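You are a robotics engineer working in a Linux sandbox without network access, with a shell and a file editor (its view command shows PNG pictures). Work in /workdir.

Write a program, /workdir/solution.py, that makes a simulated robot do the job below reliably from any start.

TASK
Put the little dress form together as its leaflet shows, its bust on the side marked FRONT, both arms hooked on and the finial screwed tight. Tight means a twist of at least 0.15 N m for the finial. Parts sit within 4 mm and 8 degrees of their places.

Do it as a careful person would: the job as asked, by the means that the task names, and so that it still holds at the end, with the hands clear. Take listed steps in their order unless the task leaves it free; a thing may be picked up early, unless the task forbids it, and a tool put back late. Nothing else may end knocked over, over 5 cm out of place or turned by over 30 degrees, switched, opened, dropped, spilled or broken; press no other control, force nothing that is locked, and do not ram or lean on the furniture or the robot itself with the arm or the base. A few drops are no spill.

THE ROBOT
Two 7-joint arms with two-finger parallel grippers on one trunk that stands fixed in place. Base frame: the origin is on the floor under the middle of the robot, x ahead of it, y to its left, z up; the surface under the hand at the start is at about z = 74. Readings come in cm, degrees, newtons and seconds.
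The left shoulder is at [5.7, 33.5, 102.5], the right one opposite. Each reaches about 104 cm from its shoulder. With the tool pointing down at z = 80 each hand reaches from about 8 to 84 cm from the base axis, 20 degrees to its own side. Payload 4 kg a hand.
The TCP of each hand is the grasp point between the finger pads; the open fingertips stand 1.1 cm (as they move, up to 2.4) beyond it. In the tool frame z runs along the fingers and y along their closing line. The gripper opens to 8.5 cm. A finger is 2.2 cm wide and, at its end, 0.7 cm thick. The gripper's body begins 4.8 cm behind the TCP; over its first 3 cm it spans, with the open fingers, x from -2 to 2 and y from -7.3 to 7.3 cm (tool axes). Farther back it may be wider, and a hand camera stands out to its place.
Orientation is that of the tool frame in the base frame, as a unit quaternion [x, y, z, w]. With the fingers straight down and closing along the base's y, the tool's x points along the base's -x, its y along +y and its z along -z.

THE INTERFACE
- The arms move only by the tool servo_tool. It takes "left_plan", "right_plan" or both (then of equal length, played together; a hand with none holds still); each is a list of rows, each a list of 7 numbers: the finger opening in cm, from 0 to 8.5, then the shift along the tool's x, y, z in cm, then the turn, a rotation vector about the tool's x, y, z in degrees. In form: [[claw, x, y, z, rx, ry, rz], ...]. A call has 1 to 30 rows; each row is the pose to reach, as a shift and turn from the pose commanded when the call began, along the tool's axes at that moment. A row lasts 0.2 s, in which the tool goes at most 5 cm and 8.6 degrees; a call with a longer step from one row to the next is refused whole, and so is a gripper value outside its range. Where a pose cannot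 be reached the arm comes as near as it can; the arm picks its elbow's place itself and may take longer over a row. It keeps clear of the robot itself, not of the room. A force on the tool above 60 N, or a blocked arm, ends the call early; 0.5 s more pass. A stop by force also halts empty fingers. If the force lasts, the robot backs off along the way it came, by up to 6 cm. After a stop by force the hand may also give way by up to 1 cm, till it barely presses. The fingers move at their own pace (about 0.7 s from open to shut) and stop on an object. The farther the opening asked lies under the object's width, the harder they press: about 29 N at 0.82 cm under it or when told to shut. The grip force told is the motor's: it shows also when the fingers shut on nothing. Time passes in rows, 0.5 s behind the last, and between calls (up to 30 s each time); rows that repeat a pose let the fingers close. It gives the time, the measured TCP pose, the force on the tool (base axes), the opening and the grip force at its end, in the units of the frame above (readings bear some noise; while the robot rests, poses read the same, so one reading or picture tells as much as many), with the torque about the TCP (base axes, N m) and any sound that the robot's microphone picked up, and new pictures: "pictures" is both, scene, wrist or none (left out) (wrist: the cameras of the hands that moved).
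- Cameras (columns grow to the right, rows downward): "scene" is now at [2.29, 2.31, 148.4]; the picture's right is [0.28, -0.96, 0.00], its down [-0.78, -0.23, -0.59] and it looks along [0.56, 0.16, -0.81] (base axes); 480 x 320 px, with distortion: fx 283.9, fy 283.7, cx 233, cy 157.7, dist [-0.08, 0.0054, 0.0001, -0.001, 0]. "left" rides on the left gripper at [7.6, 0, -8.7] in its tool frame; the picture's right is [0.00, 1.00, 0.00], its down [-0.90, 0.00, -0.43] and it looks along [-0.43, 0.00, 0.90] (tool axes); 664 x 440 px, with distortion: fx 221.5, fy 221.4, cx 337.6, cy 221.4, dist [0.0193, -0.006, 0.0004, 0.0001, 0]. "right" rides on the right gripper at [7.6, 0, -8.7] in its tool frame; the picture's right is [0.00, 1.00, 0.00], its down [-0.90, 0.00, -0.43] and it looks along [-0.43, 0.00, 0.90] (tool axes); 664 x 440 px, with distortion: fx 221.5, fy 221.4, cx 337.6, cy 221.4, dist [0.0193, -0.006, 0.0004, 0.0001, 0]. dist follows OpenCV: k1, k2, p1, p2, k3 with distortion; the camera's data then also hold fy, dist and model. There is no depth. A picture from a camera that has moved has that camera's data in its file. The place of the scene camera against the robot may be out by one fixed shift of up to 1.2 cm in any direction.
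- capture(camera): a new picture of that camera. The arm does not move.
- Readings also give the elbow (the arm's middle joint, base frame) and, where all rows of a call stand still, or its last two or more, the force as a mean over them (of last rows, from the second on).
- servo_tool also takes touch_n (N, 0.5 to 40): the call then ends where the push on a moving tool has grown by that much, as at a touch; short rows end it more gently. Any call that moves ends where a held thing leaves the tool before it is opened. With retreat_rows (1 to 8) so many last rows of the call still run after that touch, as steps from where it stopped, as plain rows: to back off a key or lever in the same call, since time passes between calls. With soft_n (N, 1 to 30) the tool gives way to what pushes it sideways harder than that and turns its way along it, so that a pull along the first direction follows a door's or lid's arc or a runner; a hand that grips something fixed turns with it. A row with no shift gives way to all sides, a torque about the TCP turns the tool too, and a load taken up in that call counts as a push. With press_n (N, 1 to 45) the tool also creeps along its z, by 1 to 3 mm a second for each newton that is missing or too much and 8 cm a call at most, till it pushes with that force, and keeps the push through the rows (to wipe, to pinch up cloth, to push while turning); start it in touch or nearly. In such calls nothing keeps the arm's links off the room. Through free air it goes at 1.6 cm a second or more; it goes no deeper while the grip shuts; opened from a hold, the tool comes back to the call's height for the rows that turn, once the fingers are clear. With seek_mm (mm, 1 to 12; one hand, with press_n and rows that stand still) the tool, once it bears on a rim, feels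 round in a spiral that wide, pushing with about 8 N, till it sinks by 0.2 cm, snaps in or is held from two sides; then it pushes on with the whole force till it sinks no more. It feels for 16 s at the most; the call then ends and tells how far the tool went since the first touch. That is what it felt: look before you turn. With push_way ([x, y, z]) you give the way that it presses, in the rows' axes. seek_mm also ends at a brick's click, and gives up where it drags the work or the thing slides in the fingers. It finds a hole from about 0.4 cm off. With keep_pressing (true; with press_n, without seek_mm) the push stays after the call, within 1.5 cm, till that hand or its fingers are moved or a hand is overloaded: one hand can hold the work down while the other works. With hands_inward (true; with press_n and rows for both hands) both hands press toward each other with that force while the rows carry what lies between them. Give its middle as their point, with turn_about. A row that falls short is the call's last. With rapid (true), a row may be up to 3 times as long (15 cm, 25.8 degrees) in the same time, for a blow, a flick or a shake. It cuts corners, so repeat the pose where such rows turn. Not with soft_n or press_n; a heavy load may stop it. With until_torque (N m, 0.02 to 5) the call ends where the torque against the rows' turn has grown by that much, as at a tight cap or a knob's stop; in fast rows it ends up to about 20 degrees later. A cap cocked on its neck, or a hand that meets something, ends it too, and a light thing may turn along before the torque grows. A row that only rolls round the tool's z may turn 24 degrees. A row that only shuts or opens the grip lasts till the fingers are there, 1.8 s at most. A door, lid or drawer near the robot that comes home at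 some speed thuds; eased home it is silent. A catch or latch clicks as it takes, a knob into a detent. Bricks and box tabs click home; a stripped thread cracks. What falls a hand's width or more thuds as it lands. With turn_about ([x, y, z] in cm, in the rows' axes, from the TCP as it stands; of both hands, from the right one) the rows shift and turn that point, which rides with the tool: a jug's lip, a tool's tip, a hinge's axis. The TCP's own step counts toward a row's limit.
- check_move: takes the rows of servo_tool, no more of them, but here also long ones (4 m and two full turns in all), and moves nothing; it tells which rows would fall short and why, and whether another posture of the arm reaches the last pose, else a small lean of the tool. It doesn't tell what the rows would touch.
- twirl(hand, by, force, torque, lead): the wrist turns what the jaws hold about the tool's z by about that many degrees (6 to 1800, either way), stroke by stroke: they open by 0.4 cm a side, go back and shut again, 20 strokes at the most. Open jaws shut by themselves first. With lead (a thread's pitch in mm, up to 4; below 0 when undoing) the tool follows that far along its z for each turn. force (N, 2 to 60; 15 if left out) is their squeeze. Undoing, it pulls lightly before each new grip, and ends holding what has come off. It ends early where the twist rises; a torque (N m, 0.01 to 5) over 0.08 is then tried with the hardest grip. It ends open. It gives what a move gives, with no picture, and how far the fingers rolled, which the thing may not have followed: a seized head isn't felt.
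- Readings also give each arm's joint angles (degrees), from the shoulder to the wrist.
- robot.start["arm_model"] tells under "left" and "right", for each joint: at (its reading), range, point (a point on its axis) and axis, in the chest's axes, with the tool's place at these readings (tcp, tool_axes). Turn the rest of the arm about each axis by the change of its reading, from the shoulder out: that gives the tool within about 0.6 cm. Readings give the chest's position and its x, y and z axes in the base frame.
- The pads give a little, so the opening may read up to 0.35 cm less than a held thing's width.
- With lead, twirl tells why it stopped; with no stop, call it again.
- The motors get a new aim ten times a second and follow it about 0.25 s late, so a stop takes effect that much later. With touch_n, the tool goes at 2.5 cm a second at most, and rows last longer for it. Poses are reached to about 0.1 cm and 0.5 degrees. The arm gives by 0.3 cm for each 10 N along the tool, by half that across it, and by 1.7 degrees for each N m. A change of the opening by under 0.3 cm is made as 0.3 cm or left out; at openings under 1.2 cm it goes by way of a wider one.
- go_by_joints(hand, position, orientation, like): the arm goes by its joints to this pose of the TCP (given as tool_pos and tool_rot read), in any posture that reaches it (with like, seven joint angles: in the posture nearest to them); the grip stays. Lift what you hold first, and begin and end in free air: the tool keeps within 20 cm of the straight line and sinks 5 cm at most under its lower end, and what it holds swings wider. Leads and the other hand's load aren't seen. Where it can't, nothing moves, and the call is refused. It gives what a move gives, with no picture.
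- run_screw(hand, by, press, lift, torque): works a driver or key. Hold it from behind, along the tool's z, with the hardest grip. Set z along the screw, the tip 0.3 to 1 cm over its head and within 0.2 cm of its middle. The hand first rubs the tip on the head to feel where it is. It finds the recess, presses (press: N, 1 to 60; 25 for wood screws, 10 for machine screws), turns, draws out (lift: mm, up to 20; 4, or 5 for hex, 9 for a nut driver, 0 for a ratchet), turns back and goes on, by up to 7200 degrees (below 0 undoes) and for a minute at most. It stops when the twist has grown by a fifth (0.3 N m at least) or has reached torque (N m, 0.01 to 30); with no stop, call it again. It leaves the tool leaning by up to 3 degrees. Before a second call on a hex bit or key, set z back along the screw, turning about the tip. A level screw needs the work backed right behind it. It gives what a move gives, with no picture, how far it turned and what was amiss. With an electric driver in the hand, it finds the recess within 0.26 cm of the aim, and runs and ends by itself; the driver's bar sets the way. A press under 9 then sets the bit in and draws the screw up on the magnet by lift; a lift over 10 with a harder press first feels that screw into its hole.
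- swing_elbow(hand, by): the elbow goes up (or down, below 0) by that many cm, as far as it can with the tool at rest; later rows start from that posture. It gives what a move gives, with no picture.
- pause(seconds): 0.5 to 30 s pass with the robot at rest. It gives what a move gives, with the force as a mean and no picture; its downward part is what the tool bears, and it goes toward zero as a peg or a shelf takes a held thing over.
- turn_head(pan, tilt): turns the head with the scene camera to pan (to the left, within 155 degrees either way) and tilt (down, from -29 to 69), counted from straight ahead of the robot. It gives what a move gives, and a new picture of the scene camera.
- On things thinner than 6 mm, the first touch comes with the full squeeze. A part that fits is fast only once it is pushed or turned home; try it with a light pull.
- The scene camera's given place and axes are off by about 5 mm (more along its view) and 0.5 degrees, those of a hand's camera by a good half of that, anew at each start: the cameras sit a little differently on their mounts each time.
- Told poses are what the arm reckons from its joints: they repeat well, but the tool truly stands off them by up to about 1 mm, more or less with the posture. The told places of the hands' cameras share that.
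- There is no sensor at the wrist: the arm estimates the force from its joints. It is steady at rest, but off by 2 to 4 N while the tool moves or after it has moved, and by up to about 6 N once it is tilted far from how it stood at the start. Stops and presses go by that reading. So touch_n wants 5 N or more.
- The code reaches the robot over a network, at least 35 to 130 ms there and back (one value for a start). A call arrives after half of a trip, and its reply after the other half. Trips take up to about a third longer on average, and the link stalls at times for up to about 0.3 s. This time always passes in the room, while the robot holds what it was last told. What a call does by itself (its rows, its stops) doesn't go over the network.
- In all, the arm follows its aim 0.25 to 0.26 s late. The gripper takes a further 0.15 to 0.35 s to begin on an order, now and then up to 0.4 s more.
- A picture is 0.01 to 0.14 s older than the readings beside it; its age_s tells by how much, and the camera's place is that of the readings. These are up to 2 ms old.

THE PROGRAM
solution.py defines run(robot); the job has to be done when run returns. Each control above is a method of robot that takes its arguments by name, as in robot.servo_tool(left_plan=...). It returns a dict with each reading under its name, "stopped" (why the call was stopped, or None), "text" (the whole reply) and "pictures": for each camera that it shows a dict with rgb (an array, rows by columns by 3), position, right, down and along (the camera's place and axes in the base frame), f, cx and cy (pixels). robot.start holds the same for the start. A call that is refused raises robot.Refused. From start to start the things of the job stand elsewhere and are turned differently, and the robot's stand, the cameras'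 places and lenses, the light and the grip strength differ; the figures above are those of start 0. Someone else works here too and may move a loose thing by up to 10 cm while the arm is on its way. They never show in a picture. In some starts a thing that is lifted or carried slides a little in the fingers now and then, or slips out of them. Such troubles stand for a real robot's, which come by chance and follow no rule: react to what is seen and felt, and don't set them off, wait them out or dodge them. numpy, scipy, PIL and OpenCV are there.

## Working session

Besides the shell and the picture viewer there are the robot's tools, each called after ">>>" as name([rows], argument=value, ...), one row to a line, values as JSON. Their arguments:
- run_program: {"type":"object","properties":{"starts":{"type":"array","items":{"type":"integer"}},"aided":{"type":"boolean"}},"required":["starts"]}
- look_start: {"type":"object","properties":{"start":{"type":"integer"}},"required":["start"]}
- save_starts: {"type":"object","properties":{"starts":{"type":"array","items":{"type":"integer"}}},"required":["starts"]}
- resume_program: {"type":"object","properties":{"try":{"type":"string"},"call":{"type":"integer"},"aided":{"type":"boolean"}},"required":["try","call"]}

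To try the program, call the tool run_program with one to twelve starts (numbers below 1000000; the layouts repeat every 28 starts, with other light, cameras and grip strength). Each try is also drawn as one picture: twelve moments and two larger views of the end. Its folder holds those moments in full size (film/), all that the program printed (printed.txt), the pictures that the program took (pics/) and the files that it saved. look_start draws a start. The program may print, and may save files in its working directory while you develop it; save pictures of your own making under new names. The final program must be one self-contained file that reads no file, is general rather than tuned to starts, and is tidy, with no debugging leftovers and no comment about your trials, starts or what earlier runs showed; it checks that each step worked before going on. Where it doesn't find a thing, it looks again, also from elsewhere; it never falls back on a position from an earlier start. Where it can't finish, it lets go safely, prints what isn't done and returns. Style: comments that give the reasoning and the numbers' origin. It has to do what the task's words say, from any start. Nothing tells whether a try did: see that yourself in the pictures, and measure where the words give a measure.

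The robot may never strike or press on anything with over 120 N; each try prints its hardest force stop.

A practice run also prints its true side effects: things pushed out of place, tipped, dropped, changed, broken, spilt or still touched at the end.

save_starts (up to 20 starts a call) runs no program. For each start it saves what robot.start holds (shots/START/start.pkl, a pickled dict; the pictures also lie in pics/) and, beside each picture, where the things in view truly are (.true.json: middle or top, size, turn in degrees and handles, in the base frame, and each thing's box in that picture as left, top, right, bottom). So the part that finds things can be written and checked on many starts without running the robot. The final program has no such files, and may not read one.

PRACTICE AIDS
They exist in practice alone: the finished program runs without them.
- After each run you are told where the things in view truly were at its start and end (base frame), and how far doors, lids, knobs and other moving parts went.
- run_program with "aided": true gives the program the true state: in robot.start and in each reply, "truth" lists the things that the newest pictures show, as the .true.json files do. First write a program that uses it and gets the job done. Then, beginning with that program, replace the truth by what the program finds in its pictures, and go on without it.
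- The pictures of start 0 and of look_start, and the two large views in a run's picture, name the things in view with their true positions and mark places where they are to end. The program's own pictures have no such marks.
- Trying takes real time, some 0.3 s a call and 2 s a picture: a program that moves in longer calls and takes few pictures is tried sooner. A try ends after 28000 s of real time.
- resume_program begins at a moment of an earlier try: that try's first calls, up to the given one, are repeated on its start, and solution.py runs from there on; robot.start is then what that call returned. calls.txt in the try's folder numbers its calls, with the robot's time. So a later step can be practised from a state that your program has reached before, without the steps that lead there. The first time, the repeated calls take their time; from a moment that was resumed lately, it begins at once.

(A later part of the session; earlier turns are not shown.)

>>> run_program(starts=[11,13,14,15,17,19,21,22], aided=true)

```text
start 11: the program ran to its end; ended at 1018 s after 480 calls; force stops 0; side effects: none; picture: runs/026_start11/film.png
truly, at the start (base frame, cm): square pole middle [75.0, 2.8, 75.7], turned -44.0 degrees; hip section middle [54.6, 18.4, 76.3], turned -93.0 degrees; waist section middle [56.7, 6.1, 75.3], turned -67.0 degrees; bust section middle [56.5, -7.0, 78.0], turned -111.0 degrees; padded arm middle [54.5, -18.1, 74.7], turned -62.0 degrees; padded arm middle [63.0, -30.1, 74.7], turned -93.0 degrees; neck cap middle [73.5, 21.8, 74.5], turned -35.0 degrees; finial middle [77.2, -29.0, 75.4], turned -152.0 degrees; dress form foot middle [68.5, -10.0, 75.3], turned -90.0 degrees
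truly, at the end (base frame, cm): square pole middle [68.5, -10.0, 86.4], turned 89.0 degrees; hip section middle [68.5, -10.0, 83.3], turned -91.0 degrees; waist section middle [68.5, -10.0, 86.9], turned -91.0 degrees; bust section middle [68.3, -10.0, 92.2], turned -91.0 degrees; padded arm middle [68.6, -5.3, 89.5], turned 89.0 degrees; padded arm middle [68.4, -14.6, 89.5], turned -91.0 degrees; neck cap middle [68.5, -10.0, 96.7], turned 10.0 degrees; finial middle [68.5, -10.0, 99.2], turned 37.0 degrees; dress form foot middle [68.5, -10.0, 75.3], turned -90.0 degrees; pole holder middle [74.5, 15.0, 75.1], turned -90.0 degrees; dress form leaflet middle [97.1, -16.6, 87.3], turned -93.0 degrees
.....................................................................................................................................................................................................................................................................................................................................................................................................................................................................................................................................................................................................................................................................................................................................................................................................................................................................................................................................................................................................................................................................................................................................................................................................................................................................................................................................................................................................................................................................................................................................................................................................................................................................................................................................................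..............................................................................................................................................................................................................................................................................................................................................................................................................................................................................................................................................................................................................................................................................................................................................................................................................................................

start 13: the program ran to its end; ended at 1361 s after 624 calls; force stops 0; side effects: none; picture: runs/026_start13/film.png
truly, at the start (base frame, cm): square pole middle [47.7, 13.3, 75.3], turned 77.0 degrees; hip section middle [79.0, 2.5, 76.3], turned -55.0 degrees; waist section middle [63.7, 5.7, 75.3], turned 81.0 degrees; bust section middle [76.6, -24.0, 78.0], turned -112.0 degrees; padded arm middle [65.6, -24.7, 74.7], turned -90.0 degrees; padded arm middle [61.8, -34.6, 74.7], turned -61.0 degrees; neck cap middle [57.7, -14.0, 74.5], turned -160.0 degrees; finial middle [71.8, -33.6, 75.4], turned -90.0 degrees; dress form foot middle [68.5, -10.0, 75.3], turned -90.0 degrees; broken gear middle [64.5, -50.5, 74.6], turned -90.0 degrees; pole holder middle [74.5, 15.0, 75.1], turned -90.0 degrees
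truly, at the end (base frame, cm): square pole middle [68.5, -10.0, 86.4], turned -1.0 degrees; hip section middle [68.5, -10.0, 83.3], turned 88.0 degrees; waist section middle [68.5, -10.0, 86.9], turned 89.0 degrees; bust section middle [68.3, -10.0, 92.2], turned -91.0 degrees; padded arm middle [68.4, -14.6, 89.5], turned -92.0 degrees; padded arm middle [68.6, -5.3, 89.5], turned 90.0 degrees; neck cap middle [68.6, -10.0, 96.7], turned -149.0 degrees; finial middle [68.5, -10.0, 99.2], turned -26.0 degrees; dress form foot middle [68.5, -10.0, 75.3], turned -90.0 degrees; pole holder middle [74.5, 15.0, 75.1], turned -90.0 degrees; dress form leaflet middle [97.4, -10.0, 87.3], turned -90.0 degrees
....................................................................................................................................................................................................................................................................................................................................................................................................................................................................................................................................................................................................................................................................................................................................................................................................................................................................................................................................................................................................................................................................................................................................................................................................................................................................................................................................................................................................................................................................................................................................................................................................................................................................................................................................................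...............................................................................................................................................................................................................................................................................................................................................................................................................................................................................................................................................................................................................................................................................................................................................................................................................................................

start 14: the program ran to its end; ended at 1361 s after 635 calls; force stops 0; side effects: df arm1 is still touched; picture: runs/026_start14/film.png
truly, at the start (base frame, cm): square pole middle [70.8, 3.3, 75.7], turned -40.0 degrees; hip section middle [51.5, -12.9, 76.3], turned -90.0 degrees; waist section middle [53.2, 6.8, 75.3], turned -70.0 degrees; bust section middle [55.5, -39.2, 78.0], turned -24.0 degrees; padded arm middle [64.9, -21.5, 74.7], turned -121.0 degrees; padded arm middle [48.1, -27.9, 74.7], turned -128.0 degrees; neck cap middle [72.8, -2.9, 74.5], turned -167.0 degrees; finial middle [70.4, -28.4, 75.4], turned 171.0 degrees; dress form foot middle [63.5, -10.0, 75.3], turned -90.0 degrees; pole holder middle [69.5, 15.0, 75.1], turned -90.0 degrees; broken gear middle [59.5, -50.5, 74.6], turned -90.0 degrees
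truly, at the end (base frame, cm): square pole middle [63.5, -10.0, 86.4], turned 90.0 degrees; hip section middle [63.5, -10.0, 83.3], turned -90.0 degrees; waist section middle [63.5, -10.0, 86.9], turned -89.0 degrees; bust section middle [63.3, -10.0, 92.2], turned -91.0 degrees; padded arm middle [63.5, -5.3, 89.5], turned 90.0 degrees; padded arm middle [48.1, -27.9, 79.7], turned -128.0 degrees; neck cap middle [81.1, 2.2, 74.5], turned -156.0 degrees; finial middle [70.4, -28.4, 75.4], turned 171.0 degrees; dress form foot middle [63.5, -10.0, 75.3], turned -90.0 degrees; broken gear middle [59.5, -50.5, 74.6], turned -90.0 degrees; pole holder middle [69.5, 15.0, 75.1], turned -90.0 degrees; crank middle [66.5, -64.2, 81.7], turned -90.0 degrees; dress form leaflet middle [92.4, -10.0, 87.3], turned -90.0 degrees; drive gear middle [66.5, -65.5, 78.3], turned -90.0 degrees; bridge plate middle [66.5, -69.1, 77.6], turned -90.0 degrees
.................................................................................................................................................................................................................................................................................................................................................................................................................................................................................................................................................................................................................................................................................................................................................................................................................................................................................................................................................................................................................................................................................................................................................................................................................................................................................................................................................................................................................................................................................................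..................................................................................................................................................................................................................................................................................................................................................................................................................................................................................................................................................................................................................................................................................................................................................................................................................................................................................................................................................................................................................................................................................................

start 15: the program ran to its end; ended at 1296 s after 603 calls; force stops 0; side effects: none; picture: runs/026_start15/film.png
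truly, at the start (base frame, cm): square pole middle [52.6, 9.3, 75.3], turned -33.0 degrees; hip section middle [76.4, -18.4, 76.3], turned 148.0 degrees; waist section middle [48.3, -13.0, 75.3], turned -110.0 degrees; bust section middle [70.2, 2.5, 78.0], turned 59.0 degrees; padded arm middle [49.7, -21.7, 74.7], turned -98.0 degrees; padded arm middle [62.9, -32.2, 74.7], turned -116.0 degrees; neck cap middle [57.6, 8.8, 74.5], turned 7.0 degrees; finial middle [71.4, -31.3, 75.4], turned -174.0 degrees; broken gear middle [59.5, -50.5, 74.6], turned -90.0 degrees; dress form foot middle [63.5, -10.0, 75.3], turned -90.0 degrees; crank middle [66.5, -64.2, 81.7], turned -90.0 degrees; drive gear middle [66.5, -65.5, 78.3], turned -90.0 degrees; pole holder middle [69.5, 15.0, 75.1], turned -90.0 degrees; bridge plate middle [66.5, -69.1, 77.6], turned -90.0 degrees; thumb nut middle [66.5, -70.3, 78.7], turned -90.0 degrees
truly, at the end (base frame, cm): square pole middle [63.5, -10.0, 86.4], turned 0.0 degrees; hip section middle [63.5, -10.0, 83.3], turned 91.0 degrees; waist section middle [63.5, -10.0, 86.9], turned -89.0 degrees; bust section middle [63.3, -10.0, 92.2], turned -90.0 degrees; padded arm middle [63.5, -5.4, 89.5], turned 90.0 degrees; padded arm middle [63.5, -14.7, 89.5], turned -91.0 degrees; neck cap middle [63.4, -10.0, 96.7], turned 37.0 degrees; finial middle [63.5, -10.0, 99.2], turned -40.0 degrees; dress form foot middle [63.5, -10.0, 75.3], turned -90.0 degrees; dress form leaflet middle [92.4, -10.0, 87.3], turned -90.0 degrees; broken gear middle [59.5, -50.5, 74.6], turned -90.0 degrees; pole holder middle [69.5, 15.0, 75.1], turned -90.0 degrees
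................................................................................................................................................................................................................................................................................................................................................................................................................................................................................................................................................................................................................................................................................................................................................................................................................................................................................................................................................................................................................................................................................................................................................................................................................................................................................................................................................................................................................................................................................................................................................................................................................................................................................................................................................................................................................................................................................................................................................................................................................................................................................................................................................................................................................................................................................................................................................................................................................................................................................................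...................................................................................................

start 17: the program ran to its end; ended at 2457 s after 1073 calls; force stops 0; side effects: none; picture: runs/026_start17/film.png
truly, at the start (base frame, cm): square pole middle [68.3, 11.8, 75.4], turned 12.0 degrees; hip section middle [47.0, -5.7, 76.3], turned 1.0 degrees; waist section middle [56.3, 2.5, 75.3], turned -149.0 degrees; bust section middle [75.7, -12.9, 78.0], turned 170.0 degrees; padded arm middle [55.6, -20.6, 74.7], turned -82.0 degrees; padded arm middle [52.5, -30.4, 74.7], turned -81.0 degrees; neck cap middle [50.3, 13.2, 74.5], turned 46.0 degrees; finial middle [72.3, -29.0, 75.4], turned 62.0 degrees; dress form foot middle [63.5, -10.0, 75.3], turned -90.0 degrees; pole holder middle [74.2, 12.8, 75.1], turned -89.0 degrees; broken gear middle [59.5, -50.5, 74.6], turned -90.0 degrees
truly, at the end (base frame, cm): square pole middle [63.5, -10.0, 86.4], turned 178.0 degrees; hip section middle [63.5, -10.1, 83.3], turned -92.0 degrees; waist section middle [63.5, -10.1, 86.9], turned 88.0 degrees; bust section middle [63.3, -10.0, 92.2], turned -92.0 degrees; padded arm middle [63.7, -5.4, 89.5], turned 86.0 degrees; padded arm middle [63.4, -14.7, 89.5], turned -92.0 degrees; neck cap middle [63.6, -10.0, 96.7], turned 74.0 degrees; finial middle [63.5, -10.0, 99.2], turned 167.0 degrees; dress form foot middle [63.5, -10.0, 75.3], turned -90.0 degrees; pole holder middle [74.2, 12.8, 75.1], turned -89.0 degrees; dress form leaflet middle [92.4, -10.0, 87.3], turned -90.0 degrees
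................................................................................................................................................................................................................................................................................................................................................................................................................................................................................................................................................................................................................................................................................................................................................................................................................................................................................................................................................................................................................................................................................................................................................................................................................................................................................................................................................................................................................................................................................................................................................................................................................................................................................................................................................................................................................................................................................................................................................................................................................................................................................................................................................................................................................................................................................................................................................................................................................................................................................................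...................................................................................................

start 19: the program ran to its end; ended at 1084 s after 525 calls; force stops 0; side effects: none; picture: runs/026_start19/film.png
truly, at the start (base frame, cm): square pole middle [74.6, -6.1, 75.3], turned 162.0 degrees; hip section middle [66.7, 35.5, 76.3], turned -103.0 degrees; waist section middle [75.7, 12.6, 75.3], turned 43.0 degrees; bust section middle [73.2, -27.4, 78.0], turned 118.0 degrees; padded arm middle [58.2, -11.9, 74.7], turned -64.0 degrees; padded arm middle [60.4, -24.1, 74.7], turned -80.0 degrees; neck cap middle [44.9, 1.8, 74.5], turned -107.0 degrees; finial middle [64.0, -29.9, 75.4], turned -172.0 degrees; broken gear middle [59.5, -40.5, 74.6], turned -90.0 degrees; pole holder middle [69.5, 25.0, 75.1], turned -90.0 degrees; crank middle [66.5, -54.2, 81.7], turned -90.0 degrees; dress form foot middle [63.5, 0.0, 75.3], turned -90.0 degrees; drive gear middle [66.5, -55.5, 78.3], turned -90.0 degrees; bridge plate middle [66.5, -59.1, 77.6], turned -90.0 degrees; thumb nut middle [66.5, -60.3, 78.7], turned -90.0 degrees
truly, at the end (base frame, cm): square pole middle [63.5, 0.0, 86.4], turned -1.0 degrees; hip section middle [63.5, 0.0, 83.3], turned 89.0 degrees; waist section middle [63.5, 0.0, 86.9], turned -90.0 degrees; bust section middle [63.3, 0.0, 92.2], turned -90.0 degrees; padded arm middle [63.6, 4.6, 89.5], turned 90.0 degrees; padded arm middle [63.5, -4.7, 89.5], turned -91.0 degrees; neck cap middle [63.5, -0.1, 96.7], turned -77.0 degrees; finial middle [63.5, 0.0, 99.2], turned -154.0 degrees; dress form foot middle [63.5, 0.0, 75.3], turned -90.0 degrees; pole holder middle [69.5, 25.0, 75.1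], turned -90.0 degrees; dress form leaflet middle [91.9, 1.4, 87.3], turned -89.0 degrees
.....................................................................................................................................................................................................................................................................................................................................................................................................................................................................................................................................................................................................................................................................................................................................................................................................................................................................................................................................................................................................................................................................................................................................................................................................................................................................................................................................................................................................................................................................................................................................................................................................................................................................................................................................................................................................................................................................................................................................................................................................................................................................................................................................................................................................................................................................................................................................................................................................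..............................................................................................................................................................................................

start 21: the program ran to its end; ended at 1151 s after 530 calls; force stops 0; side effects: none; picture: runs/026_start21/film.png
truly, at the start (base frame, cm): square pole middle [65.2, 26.5, 75.3], turned -112.0 degrees; hip section middle [76.7, -24.2, 76.3], turned -121.0 degrees; waist section middle [52.8, -1.4, 75.3], turned -131.0 degrees; bust section middle [78.9, -37.8, 78.0], turned -10.0 degrees; padded arm middle [52.2, -16.8, 74.7], turned -64.0 degrees; padded arm middle [58.3, -31.8, 74.7], turned -91.0 degrees; neck cap middle [76.9, 3.4, 74.5], turned -4.0 degrees; finial middle [60.7, -40.8, 75.4], turned 62.0 degrees; dress form foot middle [68.5, -10.0, 75.3], turned -90.0 degrees; broken gear middle [64.5, -50.5, 74.6], turned -90.0 degrees
truly, at the end (base frame, cm): square pole middle [68.5, -10.0, 86.4], turned -2.0 degrees; hip section middle [68.5, -10.0, 83.3], turned -92.0 degrees; waist section middle [68.5, -10.0, 86.9], turned -92.0 degrees; bust section middle [68.3, -10.0, 92.2], turned -92.0 degrees; padded arm middle [68.3, -14.8, 89.5], turned -96.0 degrees; padded arm middle [68.7, -5.4, 89.5], turned 88.0 degrees; neck cap middle [68.5, -10.1, 96.7], turned -5.0 degrees; finial middle [68.5, -10.0, 99.2], turned -142.0 degrees; dress form foot middle [68.5, -10.0, 75.3], turned -90.0 degrees; pole holder middle [74.5, 15.0, 75.1], turned -90.0 degrees; dress form leaflet middle [97.4, -10.0, 87.3], turned -90.0 degrees
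................................................................................................................................................................................................................................................................................................................................................................................................................................................................................................................................................................................................................................................................................................................................................................................................................................................................................................................................................................................................................................................................................................................................................................................................................................................................................................................................................................................................................................................................................................................................................................................................................................................................................................................................................................................................................................................................................................................................................................................................................................................................................................................................................................................................................................................................................................................................................................................................................................................................................................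...................................................................................................

start 22: the program ran to its end; ended at 993 s after 472 calls; force stops 0; side effects: df finial on the floor; picture: runs/026_start22/film.png
truly, at the start (base frame, cm): square pole middle [51.7, 5.0, 75.3], turned 107.0 degrees; hip section middle [71.4, 3.6, 76.3], turned -144.0 degrees; waist section middle [55.8, 21.5, 75.3], turned -106.0 degrees; bust section middle [71.9, -26.8, 78.0], turned -169.0 degrees; padded arm middle [58.2, -22.6, 74.7], turned -113.0 degrees; padded arm middle [55.9, -30.8, 74.7], turned -74.0 degrees; neck cap middle [73.5, -12.9, 74.5], turned -150.0 degrees; finial middle [53.6, -37.6, 75.4], turned -160.0 degrees; pole holder middle [69.5, 15.0, 75.1], turned -90.0 degrees; dress form foot middle [63.5, -10.0, 75.3], turned -90.0 degrees; broken gear middle [59.5, -50.5, 74.6], turned -90.0 degrees
truly, at the end (base frame, cm): square pole middle [63.8, -10.0, 86.4], turned 0.0 degrees; hip section middle [63.7, -10.0, 83.3], turned 90.0 degrees; waist section middle [63.8, -10.0, 86.9], turned 89.0 degrees; bust section middle [63.8, -10.0, 92.2], turned -90.0 degrees; padded arm middle [63.9, -14.7, 89.5], turned -90.0 degrees; padded arm middle [63.9, -5.3, 89.5], turned 90.0 degrees; neck cap middle [64.1, -10.0, 96.7], turned 165.0 degrees; broken gear middle [59.5, -50.5, 74.6], turned -90.0 degrees
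................................................................................................................................................................................................................................................................................................................................................................................................................................................................................................................................................................................................................................................................................................................................................................................................................................................................................................................................................................................................................................................................................................................................................................................................................................................................................................................................................................................................................................................................................................................................................................................................................................................................................................................................................................................................................................................................................................................................................................................................................................................................................................................................................................................................................................................................................................................................................................................................................................................................................................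...................................................................................................
```

```bash
cd /workdir; cat > dev/ev.sh <<'EOF'
#!/bin/bash
# ev.sh RUN... : the events of these runs
for d in "$@"; do for r in /workdir/runs/$d*; do echo "--- $(basename $r)"; grep "Trouble\|stopped\|TEXT\|left out\|On the form\|TOPPLED\|FOUND\|no topple\|LEFT\|Error\|Not done\|not drawn" $r/printed.txt | grep -v "changed by as much" | cut -c1-${W:-165} | uniq -c | sed 's/^ *1 //' | head -${N:-30}; done; done
EOF
chmod +x dev/ev.sh; dev/ev.sh 026_start11 026_start13 026_start14 026_start15 026_start19 026_start21 026_start22
```

```text
--- 026_start11
Trouble while toppling the hip is no longer where it lay
   FOUND hip [49.35 26.2  76.29] tilt 0.0 yaw -2.4 | err [-0.05 -0.1  -0.01] true yaw -92.0 tilt 0 [ 0.  0. -1.]
TOPPLED bust (-1, 0, 0.17) at [44.    7.   76.56]
   FOUND bust [44.52  5.87 76.36] tilt 101.6 yaw -67.4 | err [ 0.02 -0.03 -0.04] true yaw -150.0 tilt 103 [-0.98  0.03  0.2 ]
TOPPLED finial (1, 0, -0.27) at [ 44.   -14.    75.25]
   FOUND finial [ 41.61 -23.99  75.21] tilt 74.6 yaw 62.0 | err [0.11 0.01 0.01] true yaw 142.0 tilt 74 [ 0.96  0.   -0.27]
--- 026_start13
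no topple
  [99] servo_tool stopped: stopped in row 9 (right hand): the held thing left the tool; the commanded pose is now the measured one {'left': array([ 0.5, -0.3, -0.7])
Trouble: the hip has slipped out of the right hand.
   FOUND hip [42.73 -6.38 76.31] tilt 0.0 yaw 60.4 | err [0.03 0.02 0.01] true yaw -30.0 tilt 0 [-0. -0. -1.]
Trouble while toppling the waist is no longer where it lay
   FOUND waist [67.39  0.89 75.31] tilt 0.0 yaw -2.4 | err [-0.01 -0.01  0.01] true yaw 88.0 tilt 0 [ 0. -0. -1.]
TOPPLED bust (-1, 0, 0.17) at [ 44.   -28.    76.56]
   FOUND bust [ 44.04 -26.91  76.52] tilt 101.7 yaw 80.3 | err [ 0.04 -0.01  0.12] true yaw 0.0 tilt 103 [-0.98  0.04  0.2 ]
  [310] go_by_joints stopped: stopped (left hand): the held thing left the tool; the commanded pose is now the measured one {'left': array([ 1. , -2.4,  2. ]), 'righ
  [310] TEXT heard: thud
Trouble: the bust has slipped out of the left hand.
   FOUND bust [50.99  7.44 76.54] tilt 102.0 yaw 40.2 | err [-0.01 -0.06  0.14] true yaw -45.0 tilt 103 [-0.98  0.02  0.21]
no topple
TOPPLED finial (1, 0, -0.27) at [ 44.   -14.    75.25]
   FOUND finial [ 39.41 -15.46  75.26] tilt 74.7 yaw -40.3 | err [-0.09  0.04  0.06] true yaw 19.0 tilt 75 [ 0.96 -0.   -0.26]
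--- 026_start14
  [46] go_by_joints stopped: stopped (right hand): the held thing left the tool; the commanded pose is now the measured one {'left': array([-0.5,  1. ,  1.5]), 'righ
Trouble: the pole has slipped out of the right hand.
   FOUND pole [77.18 -6.53 75.4 ] tilt 94.7 yaw 117.0 | err [-0.02  0.07  0.1 ] true yaw -63.0 tilt 95 [1.   0.   0.08]
Trouble: the cap is no longer where it lay.
      2    FOUND cap LOST 
   FOUND cap [81.04  2.2  74.51] tilt 0.0 yaw -0.0 | err [-0.06  0.    0.01] true yaw -156.0 tilt 0 [-0. -0. -1.]
Trouble: the pole has shifted in the fingers.
TOPPLED hip (1, 0, 0.11) at [44.   -7.   76.58]
   FOUND hip [43.94 -5.49 76.72] tilt 95.4 yaw -78.7 | err [-0.06  0.01  0.12] true yaw 1.0 tilt 96 [1.   0.02 0.09]
  [286] servo_tool stopped: stopped in row 9 (left hand): the held thing left the tool; the commanded pose is now the measured one {'left': array([ 0.8, -0.9,  1. ])
Trouble: the hip has slipped out of the left hand.
   FOUND hip [45.01 -3.21 76.72] tilt 95.5 yaw -86.4 | err [ 0.01 -0.01  0.12] true yaw -4.0 tilt 96 [1.   0.01 0.1 ]
  [353] go_by_joints stopped: stopped (left hand): the held thing left the tool; the commanded pose is now the measured one {'left': array([-0.4,  1.5,  4.9]), 'righ
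  [353] TEXT heard: thud
Trouble: the hip has slipped out of the left hand.
   FOUND hip [53.8  -5.2  76.32] tilt 0.0 yaw -1.0 | err [-0.1   0.1   0.02] true yaw -92.0 tilt 0 [ 0. -0. -1.]
  [428] servo_tool stopped: stopped in row 7 (left hand): the held thing left the tool; the commanded pose is now the measured one {'left': array([ 0. , -0.8,  2.2])
Trouble: the waist has slipped out of the left hand.
   FOUND waist [53.72  7.48 75.32] tilt 0.0 yaw 25.0 | err [ 0.02 -0.02  0.02] true yaw -65.0 tilt 0 [ 0. -0. -1.]
  [505] servo_tool stopped: stopped in row 8 (right hand): the held thing left the tool; the commanded pose is now the measured one {'left': array([ 0.2, -0.4,  2.1]
Trouble while toppling the bust has slipped out of the right hand
   FOUND bust [ 55.39 -40.07  78.  ] tilt 0.0 yaw -115.3 | err [-0.01  0.03 -0.  ] true yaw -25.0 tilt 0 [-0.  0. -1.]
     12 Trouble: the right arm finds no clear way.
      7 Trouble: the right arm finds no place to wait.
LEFT arm 2
--- 026_start15
TOPPLED hip (1, 0, 0.11) at [44.    7.   76.58]
   FOUND hip [44.07  7.04 76.66] tilt 95.8 yaw -41.1 | err [-0.03 -0.06  0.06] true yaw -121.0 tilt 96 [ 0.99 -0.02  0.1 ]
TOPPLED waist (1, 0, 0) at [44.   -7.   76.18]
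   FOUND waist [45.27 -7.77 75.3 ] tilt 0.0 yaw 149.9 | err [-0.03 -0.07 -0.  ] true yaw -120.0 tilt 0 [-0.  0. -1.]
TOPPLED bust (1, 0, 0.36) at [44.   -7.   76.34]
   FOUND bust [42.96 -6.49 76.59] tilt 107.2 yaw 150.1 | err [-0.14  0.01  0.39] true yaw -120.0 tilt 108 [-0.96 -0.    0.3 ]
Trouble: the bust faces the other way.
no topple
TOPPLED finial (1, 0, -0.27) at [ 44.   -14.    75.25]
   FOUND finial [ 38.47 -28.18  75.2 ] tilt 75.0 yaw 62.9 | err [-0.03 -0.18  0.  ] true yaw 157.0 tilt 87 [ 0.97 -0.   -0.26]
--- 026_start19
      4 no topple
TOPPLED finial (1, 0, -0.27) at [44.   -7.   75.25]
   FOUND finial [32.41 -7.64 75.45] tilt 0.0 yaw 0.0 | err [ 0.31 -0.14  0.15] true yaw -109.0 tilt 137 [-0. -0. -1.]
  [450] TEXT heard: thud
Trouble: the finial is not seen on the form.
   FOUND finial [49.98 30.51 75.24] tilt 75.1 yaw 179.6 | err [-0.02  0.01  0.04] true yaw 83.0 tilt 87 [ 0.97  0.   -0.26]
--- 026_start21
  [41] servo_tool stopped: stopped in row 5 (left hand): the held thing left the tool; the commanded pose is now the measured one {'left': array([-1.1, -2. , -1.7]),
Trouble: the pole has slipped out of the left hand.
   FOUND pole [64.73 26.67 75.32] tilt 94.9 yaw -20.5 | err [ 0.03 -0.03  0.02] true yaw -110.0 tilt 95 [1.   0.   0.09]
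      2 no topple
  [158] go_by_joints stopped: stopped (left hand): the held thing left the tool; the commanded pose is now the measured one {'left': array([ 0.8, -2.7,  0.8]), 'righ
Trouble: the waist has slipped out of the left hand.
   FOUND waist [55.57 -1.33 75.31] tilt 0.0 yaw 66.2 | err [-0.03 -0.03  0.01] true yaw 157.0 tilt 180 [ 0. -0. -1.]
no topple
  [230] servo_tool stopped: stopped in row 5 (right hand): the held thing left the tool; the commanded pose is now the measured one {'left': array([-1.7, -2. , -1.5]
Trouble: the bust has slipped out of the right hand.
   FOUND bust [ 79.02 -37.84  78.  ] tilt 0.0 yaw -99.9 | err [ 0.02 -0.04  0.  ] true yaw -9.0 tilt 0 [ 0.  0. -1.]
      3 Trouble: the right arm finds no clear way.
TOPPLED finial (1, 0, -0.27) at [ 44.   -14.    75.25]
   FOUND finial [ 34.17 -21.82  75.24] tilt 75.0 yaw -84.8 | err [0.07 0.08 0.04] true yaw 175.0 tilt 75 [ 0.97  0.   -0.26]
--- 026_start22
      2 no topple
TOPPLED finial (1, 0, -0.27) at [ 44.   -14.    75.25]
   FOUND finial [ 43.59 -21.29  75.24] tilt 74.8 yaw 83.0 | err [-0.21 -0.09 -0.06] true yaw -117.0 tilt 137 [ 0.97 -0.   -0.26]
  [435] TEXT heard: thud, thud
  [436] TEXT heard: thud, thud
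Trouble: the finial is not seen on the form.
   FOUND finial [ 60.33 -50.39  75.25] tilt 74.9 yaw 96.6 | err [ 43.53 -68.49  74.05] true yaw 104.0 tilt 76 [ 0.97 -0.   -0.26]
     18 Trouble: no way is found to take the finial.
LEFT finial
```

```bash
cd /workdir && N=70 dev/ev.sh 026_start17
```

```text
--- 026_start17
Trouble: the pole is no longer where it lay.
   FOUND pole [68.26 11.83 75.3 ] tilt 94.6 yaw 105.5 | err [-0.04  0.03 -0.1 ] true yaw 12.0 tilt 94 [1.   0.   0.08]
Trouble: the fingers shut to 1.4 cm at the pole.
   FOUND pole [68.13 11.79 75.28] tilt 94.7 yaw 104.5 | err [-0.07 -0.01 -0.12] true yaw 11.0 tilt 94 [1.   0.   0.08]
Trouble: the fingers shut to 1.4 cm at the pole.
   FOUND pole [68.02 11.76 75.31] tilt 94.8 yaw 103.4 | err [-0.08 -0.04 -0.09] true yaw 10.0 tilt 94 [1.   0.   0.08]
Trouble: the fingers shut to 1.4 cm at the pole.
   FOUND pole [67.88 11.73 75.31] tilt 94.8 yaw 102.3 | err [-0.12  0.03 -0.09] true yaw 9.0 tilt 94 [1.   0.   0.08]
Trouble: the fingers shut to 1.4 cm at the pole.
   FOUND pole [67.73 11.74 75.25] tilt 94.9 yaw 101.2 | err [-0.17  0.04 -0.15] true yaw 8.0 tilt 94 [1.   0.   0.08]
Trouble: the fingers shut to 1.4 cm at the pole.
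   FOUND pole [67.58 11.69 75.29] tilt 95.1 yaw 99.7 | err [-0.12 -0.01 -0.11] true yaw 6.0 tilt 94 [ 1.   -0.    0.09]
Trouble: the fingers shut to 1.4 cm at the pole.
   FOUND pole [67.47 11.69 75.29] tilt 95.0 yaw 98.8 | err [-0.13 -0.01 -0.11] true yaw 5.0 tilt 94 [1.   0.   0.09]
Trouble: the fingers shut to 1.4 cm at the pole.
   FOUND pole [67.31 11.67 75.3 ] tilt 95.2 yaw 98.4 | err [-0.09 -0.03 -0.1 ] true yaw 5.0 tilt 94 [1.   0.   0.09]
Trouble: the fingers shut to 1.4 cm at the pole.
   FOUND pole [67.16 11.67 75.24] tilt 94.9 yaw 97.2 | err [-0.14  0.07 -0.16] true yaw 4.0 tilt 94 [1.   0.   0.08]
Trouble: the pole is no longer where it lay.
   FOUND pole [67.15 11.64 75.39] tilt 94.8 yaw 97.3 | err [-0.15  0.04 -0.01] true yaw 4.0 tilt 94 [1.   0.   0.08]
Trouble: the fingers shut to 1.4 cm at the pole.
   FOUND pole [67.03 11.66 75.26] tilt 95.1 yaw 96.1 | err [-0.17  0.06 -0.14] true yaw 3.0 tilt 94 [1.   0.   0.09]
Trouble: the fingers shut to 1.4 cm at the pole.
   FOUND pole [66.92 11.65 75.24] tilt 95.0 yaw 95.2 | err [-0.18  0.05 -0.16] true yaw 2.0 tilt 94 [1.   0.   0.09]
Trouble: the fingers shut to 1.4 cm at the pole.
   FOUND pole [66.79 11.63 75.3 ] tilt 95.1 yaw 94.2 | err [-0.21  0.03 -0.1 ] true yaw 1.0 tilt 94 [1.   0.   0.09]
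Trouble: the pole is no longer where it lay.
   FOUND pole [66.85 11.61 75.4 ] tilt 95.1 yaw 95.2 | err [-0.15  0.01  0.  ] true yaw 1.0 tilt 94 [1.   0.   0.09]
Trouble: the fingers shut to 1.4 cm at the pole.
   FOUND pole [66.04 11.72 75.32] tilt 94.9 yaw 98.2 | err [0.04 0.12 0.02] true yaw -19.0 tilt 95 [1.   0.   0.09]
Trouble while toppling the hip is no longer where it lay
   FOUND hip [ 46.07 -14.75  76.31] tilt 0.0 yaw 80.2 | err [-0.03  0.05  0.01] true yaw -10.0 tilt 0 [-0.  0. -1.]
      2 no topple
TOPPLED finial (1, 0, -0.27) at [ 44.   -14.    75.25]
   FOUND finial [ 41.23 -14.13  75.24] tilt 75.0 yaw -81.8 | err [-0.07  0.07  0.04] true yaw 60.0 tilt 75 [ 0.97 -0.   -0.26]
```

```bash
cd /workdir; wc -l src/*.py dev/*.py; cat mk.sh; cat src/00_head.py src/14_kit.py
```

```text
    96 src/00_head.py
   107 src/10_solid.py
    42 src/12_hand.py
   176 src/14_kit.py
   174 src/20_view.py
   108 src/22_fit.py
   174 src/24_survey.py
    94 src/30_chain.py
   323 src/40_rig.py
   181 src/50_eyes.py
   264 src/60_plan.py
   292 src/70_work.py
    46 src/80_main.py
    41 dev/base.py
     2 dev/ed.py
   115 dev/fake.py
    82 dev/hooks.py
    88 dev/kin.py
    13 dev/lib.py
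    27 dev/mc.py
    14 dev/mc2.py
    23 dev/mont.py
    13 dev/plot.py
    21 dev/see.py
   109 dev/shapefit.py
    51 dev/t_fin.py
    34 dev/t_fin2.py
    10 dev/t_main.py
    17 dev/t_ref.py
     7 dev/t_survey.py
    32 dev/t_topple.py
    19 dev/tools.py
  2795 total
#!/bin/bash
# mk.sh test-file "RESUME=None;UPTO=8"
cd /workdir; (cat src/*.py dev/hooks.py; echo "$2"; cat dev/$1) > solution.py; python3 -c "import ast;ast.parse(open('solution.py').read())"
import functools
import itertools
from collections import namedtuple

import cv2
import numpy as np
from scipy import ndimage
from scipy.spatial import ConvexHull, cKDTree
from scipy.spatial.distance import cdist
from scipy.spatial.transform import Rotation

HANDS = ("left", "right")
OTHER = {"left": "right", "right": "left"}
SIDE = {"left": 1.0, "right": -1.0}
UP = np.array([0.0, 0.0, 1.0])


class Trouble(Exception):
    """A step did not work out; the text says what was seen or felt."""


# ---------------------------------------------------------------- poses
# A pose is a 4 x 4 matrix. Lengths are in cm and angles in degrees throughout.

def unit(v):
    return np.asarray(v, float) / np.linalg.norm(v)


def shift(x=0.0, y=0.0, z=0.0):
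    pose = np.eye(4)
    pose[:3, 3] = x, y, z
    return pose


def turn(x=0.0, y=0.0, z=0.0):
    """The pose that turns by this rotation vector."""
    pose = np.eye(4)
    pose[:3, :3] = Rotation.from_rotvec([x, y, z], degrees=True).as_matrix()
    return pose


def inv(pose):
    out = np.eye(4)
    out[:3, :3] = pose[:3, :3].T
    out[:3, 3] = -pose[:3, :3].T @ pose[:3, 3]
    return out


def put(pose, points):
    """Points of a pose's own frame, given in its parent's frame."""
    return np.asarray(points, float) @ pose[:3, :3].T + pose[:3, 3]


def placed(pose, point):
    """The same axes at another place."""
    out = pose.copy()
    out[:3, 3] = point
    return out


def six(pose):
    """Shift and rotation vector of a pose."""
    return np.r_[pose[:3, 3], Rotation.from_matrix(pose[:3, :3]).as_rotvec(degrees=True)]


def from_six(v):
    return shift(*v[:3]) @ turn(*v[3:])


def clean(pose):
    """A pose rid of rounding errors, which would grow each time that it is fitted anew."""
    return from_six(six(pose))


def gap(a, b):
    """Distance and angle between two poses."""
    d = six(inv(a) @ b)
    return np.linalg.norm(d[:3]), np.linalg.norm(d[3:])


def angle(u, v):
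    return np.degrees(np.arccos(np.clip(unit(u) @ unit(v), -1, 1)))


def heading(v):
    return np.degrees(np.arctan2(v[1], v[0]))


def lean(head, tilt, flip=False):
    """Tool axes: fingers `tilt` off straight down, pointing towards `head`, closing level.

    The hand's camera is on the underside, or with `flip` on the upper side.
    """
    return turn(z=head) @ turn(y=180.0 - tilt) @ turn(z=180.0 * flip)


# ---------------------------------------------------------------- the kit
# Sizes come from fitting these shapes to close-up pictures of the parts. Each part's frame stands
# as in the finished form: z up, x towards FRONT, the origin in the middle of its underside.

FOOT_TOP = 2.6
TENON, COLLAR, SHAFT, POLE_TOP = 1.85, 6.23, 21.4, 23.2     # heights on the pole
HIP_TOP, WAIST_TOP, BUST_TOP, CAP_TOP = 4.6, 2.6, 8.0, 1.0
SOCKET_Y, SOCKET_TOP = 3.88, 5.65                            # on the bust
PEG, LIMB_Y = 1.36, 1.51    # an arm's origin is the root of its peg; the limb hangs at +y
THREAD, PITCH = 0.61, 0.1   # the finial meets its thread this far over the cap, and sinks so much a turn


def section(rows, breaks=(), power=2.5):
    """A padded section from its (height, half depth, half width) rows, with the pole's hole."""
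    rings = [ring(z, rx, ry, power if ry > 2 else 2.0) for z, rx, ry in rows]
    return stack(FABRIC, rings, breaks) + hole(square(rows[-1][0], 0.58))


def bust_pieces():
    pieces = section([(0, 2.22, 3.13), (1.35, 2.5, 3.4), (2.65, 2.57, 3.48), (4.15, 2.31, 3.4), (5.45, 1.79, 3.25),
                      (6.25, 1.49, 2.79), (6.95, 1.35, 1.58), (7.25, 1.3, 1.38), (BUST_TOP, 1.3, 1.33)], [6])
    for s in (-1, 1):
        aside = np.array([0, s * SOCKET_Y, 0])
        pieces += [(BRASS, box((-0.54, 0.54), (-0.54, 0.54), (4.05, SOCKET_TOP)) + aside)]
        pieces += hole(square(SOCKET_TOP, 0.4) + aside)
        breast = [ring(0, 1.45 * r, r, count=12)[:, ::-1] + (x, s * 1.35, 2.7)
                  for x, r in ((1.8, 1.45), (2.75, 0.75), (3.08, 0.25))]
        pieces += stack(FABRIC, breast)
    return pieces


def arm_pieces():
    limb = [(-9.42, 0.3), (-9.17, 0.58), (-7, 0.66), (-5, 0.76), (-3.8, 0.77), (-1.5, 0.89), (0.18, 0.87), (0.88, 0.3)]
    shoulder = np.vstack([box((-0.75, 0.75), (-0.46, 1.57), (0, 0.72)), box((-0.75, 0.75), (0.51,), (0.9,))])
    return (stack(FABRIC, [ring(z, r, count=20) + (0, LIMB_Y, 0) for z, r in limb], [4]) + [(FABRIC, shoulder)]
            + stack(BRASS, [square(-PEG, 0.18), square(0.18 - PEG, 0.29), square(0, 0.29)]))


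SHAPES = {
    "foot": Solid(turned(WOOD, [(0, 5.66), (0.2, 5.72), (0.96, 5.78), (1.33, 5.4)], count=48)
                  + turned(WOOD, [(1.33, 2.3), (1.6, 1.9), (FOOT_TOP, 1.85)], [1]) + hole(square(FOOT_TOP, 0.64))
                  + [(BRASS, box((3.08, 4.7), (-2, 2), (1.33, 1.36)))]),       # the FRONT plate
    "pole": Solid(stack(STEEL, [square(0, 0.35), square(0.15, 0.49), square(TENON, 0.49)])
                  + turned(WOOD, [(TENON, 1.2), (2.25, 1.2), (2.63, 0.79), (3.67, 1.11), (5.01, 0.79),
                                  (5.62, 1.74), (COLLAR, 1.74)], [2, 4], 24)
                  + stack(STEEL, [square(COLLAR, 0.49), square(SHAFT - 0.2, 0.49), square(SHAFT, 0.3)])
                  + turned(STEEL, [(SHAFT, 0.24), (POLE_TOP - 0.2, 0.24), (POLE_TOP, 0.1)], count=12)),
    "hip": Solid(section([(0, 2.55, 3.89), (1, 2.64, 4.06), (2, 2.63, 4.08), (3.3, 2.49, 3.76),
                          (HIP_TOP, 2.18, 3.17)])),
    "waist": Solid(section([(0, 2.18, 3.13), (1.3, 2.01, 2.87), (WAIST_TOP, 2.18, 3.13)], [1], 2.42)),
    "bust": Solid(bust_pieces()),
    "arm": Solid(arm_pieces()),
    "cap": Solid(turned(WOOD, [(0, 1.41), (CAP_TOP, 1.41)]) + hole(ring(CAP_TOP, 0.35, count=16))),
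    "finial": Solid(turned(BRASS, [(0, 0.88), (0.3, 0.88), (0.6, 0.68), (1.22, 1.23), (1.93, 1.23), (2.3, 1.08),
                                   (2.9, 0.27)], [2])),
}

# The turn about its own z after which a part looks the same (0: any turn).
SYMMETRY = {"foot": 360, "pole": 90, "hip": 180, "waist": 180, "bust": 360, "arm": 360, "cap": 0, "finial": 0}
FRONTED = ("foot", "bust")      # these two nearly do after half a turn, but must not be mistaken

# The leaflet's order. For each kind: the part that takes it, and its place on that part.
ORDER = ("pole", "hip", "waist", "bust", "arm 1", "arm 2", "cap", "finial")
HEIGHTS = np.cumsum([COLLAR, HIP_TOP, WAIST_TOP, BUST_TOP, CAP_TOP])
SEATS = {kind: ("pole", shift(z=z)) for kind, z in zip(("hip", "waist", "bust", "cap", "finial"), HEIGHTS)}
SEATS.update(pole=("foot", shift(z=FOOT_TOP - TENON)), arm=("bust", shift(0, SOCKET_Y, SOCKET_TOP)))


def way_in(kind):
    """How far a part goes down from first meeting its host to its seat."""
    return {"pole": TENON, "arm": PEG}.get(kind) or POLE_TOP - SEATS[kind][1][2, 3]


# The ways in which a part rests on the table, each as the direction in its frame that points down.
STANDING = (0, 0, -1)
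RESTS = {kind: [STANDING] for kind in SHAPES}
RESTS.update(pole=[(1, 0, 0.085)], arm=[(1, -0.115, -0.034), (-1, -0.115, -0.034)])
# After a fall it may also lie like this: here its shape's centre of mass is lower than in any pose nearby.
FALLEN = {"hip": [(1, 0, 0.11), (0, 0, 1)], "waist": [(1, 0, 0)], "finial": [(1, 0, -0.27)], "arm": [(0, -1, -0.15)],
          "bust": [(-1, 0, 0.17), (1, 0, 0.36), (1, 0, -0.37)]}
FLATTEST = 0.45     # the cosine of 63 degrees: a flatter hand would bring the wrist down onto the table


def resting(kind, down):
    """The pose of a part that rests that way up on the plane z = 0, its middle over the origin."""
    pose = np.eye(4)
    pose[:3, :3] = Rotation.align_vectors([-UP], [unit(down)])[0].as_matrix()
    x, y, _ = put(pose, SHAPES[kind].middle)
    return shift(-x, -y, -put(pose, SHAPES[kind].points)[:, 2].min()) @ pose


# A grasp: the tool's pose in the part's frame, the part's width there, how much it is disliked,
# and whether the part can be put in its place with it.
Grasp = namedtuple("Grasp", "tool width cost final")


def grasps(frame, width, behind, heads, styles):
    """Grasps from the +z side of `frame`, whose z axis runs through the places that are gripped.

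    The pads' lowest corners come to its plane z = 0, `behind` short of that axis. Each style is
    (tilt, flip, cost, final). Grasps with which the hand would run into the part are left to the
    collision check.
    """
    return [Grasp(frame @ turn(z=head) @ shift(x=-(behind if tilt else PAD)) @ lean(0, tilt, flip)
                  @ shift(x=PAD if flip else -PAD, z=-fingertip(width)), width, cost, final)
            for head in heads for tilt, flip, cost, final in styles]


def carrying(tilts, extra=0.0):
    """Styles that only serve to move a part: the more upright the hand, the better."""
    return [(tilt, flip, tilt / 30 + extra, False) for tilt in tilts for flip in ((False, True) if tilt else (False,))]


def pinches(frame, width, cost, tilts=range(40, 141, 20), final=False):
    """Grasps across the y axis of `frame` from all round it, the fingertips 6 mm past that axis.

    They serve to stand a fallen part up, or to get at one in a tight spot.
    """
    return [Grasp(frame @ lean(head, tilt, flip) @ shift(z=0.6 - fingertip(width)), width, cost, final)
            for head in (0, 180) for tilt in tilts for flip in (False, True)]


def can_rest(kind, grasp):
    """Whether a part that is held like this can be put down the right way up."""
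    return any(unit(down) @ grasp.tool[:3, 2] > FLATTEST for down in RESTS[kind])


ALL_ROUND = range(0, 360, 15)
# The pole must pass the box on the hand's back, which takes a tilt of 40 degrees or more, with
# the camera on the other side.
SLIDING = [(44, False, 0, True), (52, False, 1, True)]
GRASPS = {
    # The pole lies on a flat of its shaft. A hand that leans sideways rolls it, and reaches farther.
    "pole": [grasp for roll in (0, 90, 180, 270) for z, extra in ((11.5, 0), (13.5, 0.6), (9.5, 0.6), (15.5, 2))
             for frame in [turn(z=roll) @ shift(0.95, 0, z) @ turn(y=-90)]
             for grasp in grasps(frame, 1.0, 0.6, [0, 180], carrying((0, 20, 40), extra)) + grasps(
                 frame, 1.0, 0.3, [180], [(tilt, True, cost + extra, True) for tilt, cost in ((45, 0), (35, 0.4), (22, 1.2))])]
            + [grasp for roll in (0, 90, 180, 270) for bank in (-22, 22) for z in (8.5, 11.5)
               for grasp in pinches(turn(z=roll + bank) @ shift(z=z), 1.0, 5, [90])],
    "hip": grasps(shift(z=0.35), 5.3, 0.2, [90, -90], SLIDING) + grasps(shift(z=0.7), 5.3, 0.5, [90, -90], carrying((0, 20, 35)))
           + pinches(shift(z=3.6), 7.9, 4, range(0, 121, 20))       # lengthwise, only its narrower top fits the jaws
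           + pinches(shift(z=HIP_TOP / 2) @ turn(x=90), HIP_TOP, 2, range(50, 131, 20)),
    "waist": grasps(shift(z=0.3), 4.4, -0.2, [90, -90], SLIDING) + grasps(shift(z=0.3), 4.4, 0.2, [90, -90], carrying((0, 20, 35)))
             + grasps(shift(z=0.3), 6.25, 0.2, [0, 180], carrying((0, 20, 35), 1.5)) + pinches(shift(z=1.4), 6.25, 3),
    "bust": grasps(shift(z=7.15), 2.65, 0.5, ALL_ROUND,
                   [(0, False, 0.3, True), (15, False, 0, True), (15, True, 0.3, True), (28, False, 0.3, True),
                    (28, True, 0.6, True), (40, False, 1.2, True)])
            + pinches(shift(z=8.35), 2.65, 3, (60, 80), final=True) + pinches(shift(z=8.35), 2.65, 4, (100,))
            + pinches(shift(z=1.7), 6.85, 2, range(80, 141, 20)),
    # An arm is lifted by its limb, and hooked on by its shoulder.
    "arm": [grasp for s in (1, -1) for z, width, extra in ((-5, 1.55, 0), (-3, 1.65, 3), (-7, 1.35, 3))
            for grasp in grasps(turn(y=-90 * s) @ shift(s * z, LIMB_Y, -0.55), width, 0.5, [0, 180], carrying((0, 20, 40), extra))]
           + grasps(shift(0, LIMB_Y, -1.9), 1.8, 0.4, [-90], [(50, True, 0, True), (35, True, 0.2, True), (50, False, 0.5, True)])
           + pinches(shift(0, LIMB_Y, -5) @ turn(z=90), 1.55, 3, (60, 80, 100, 120)),
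    "cap": grasps(shift(z=0.15), 2.8, 0.5, ALL_ROUND,
                  [(0, False, 0.2, True), (15, False, 0, True), (15, True, 0.2, True), (28, False, 0.5, True),
                   (28, True, 0.7, True)]),
    # With the camera on top the last joint is in mid-range, which leaves it room for the strokes.
    "finial": grasps(shift(z=0.75), 2.45, 0.9, ALL_ROUND, [(15, True, 0, True), (24, True, 0.6, True)] + carrying((0, 20, 40)))
              + pinches(shift(z=1.6), 2.45, 1.5, range(35, 116, 20)),
}


class Thing:
    """A part of the kit, and what is known of it."""

    def __init__(self, name, kind):
        self.name, self.kind, self.solid = name, kind, SHAPES[kind]
        self.pose = None                # in the base frame, when last seen; None while it is lost or held
        self.fitted = kind == "foot"    # it is part of the form

    @property
    def middle(self):
        return put(self.pose, self.solid.middle)
```

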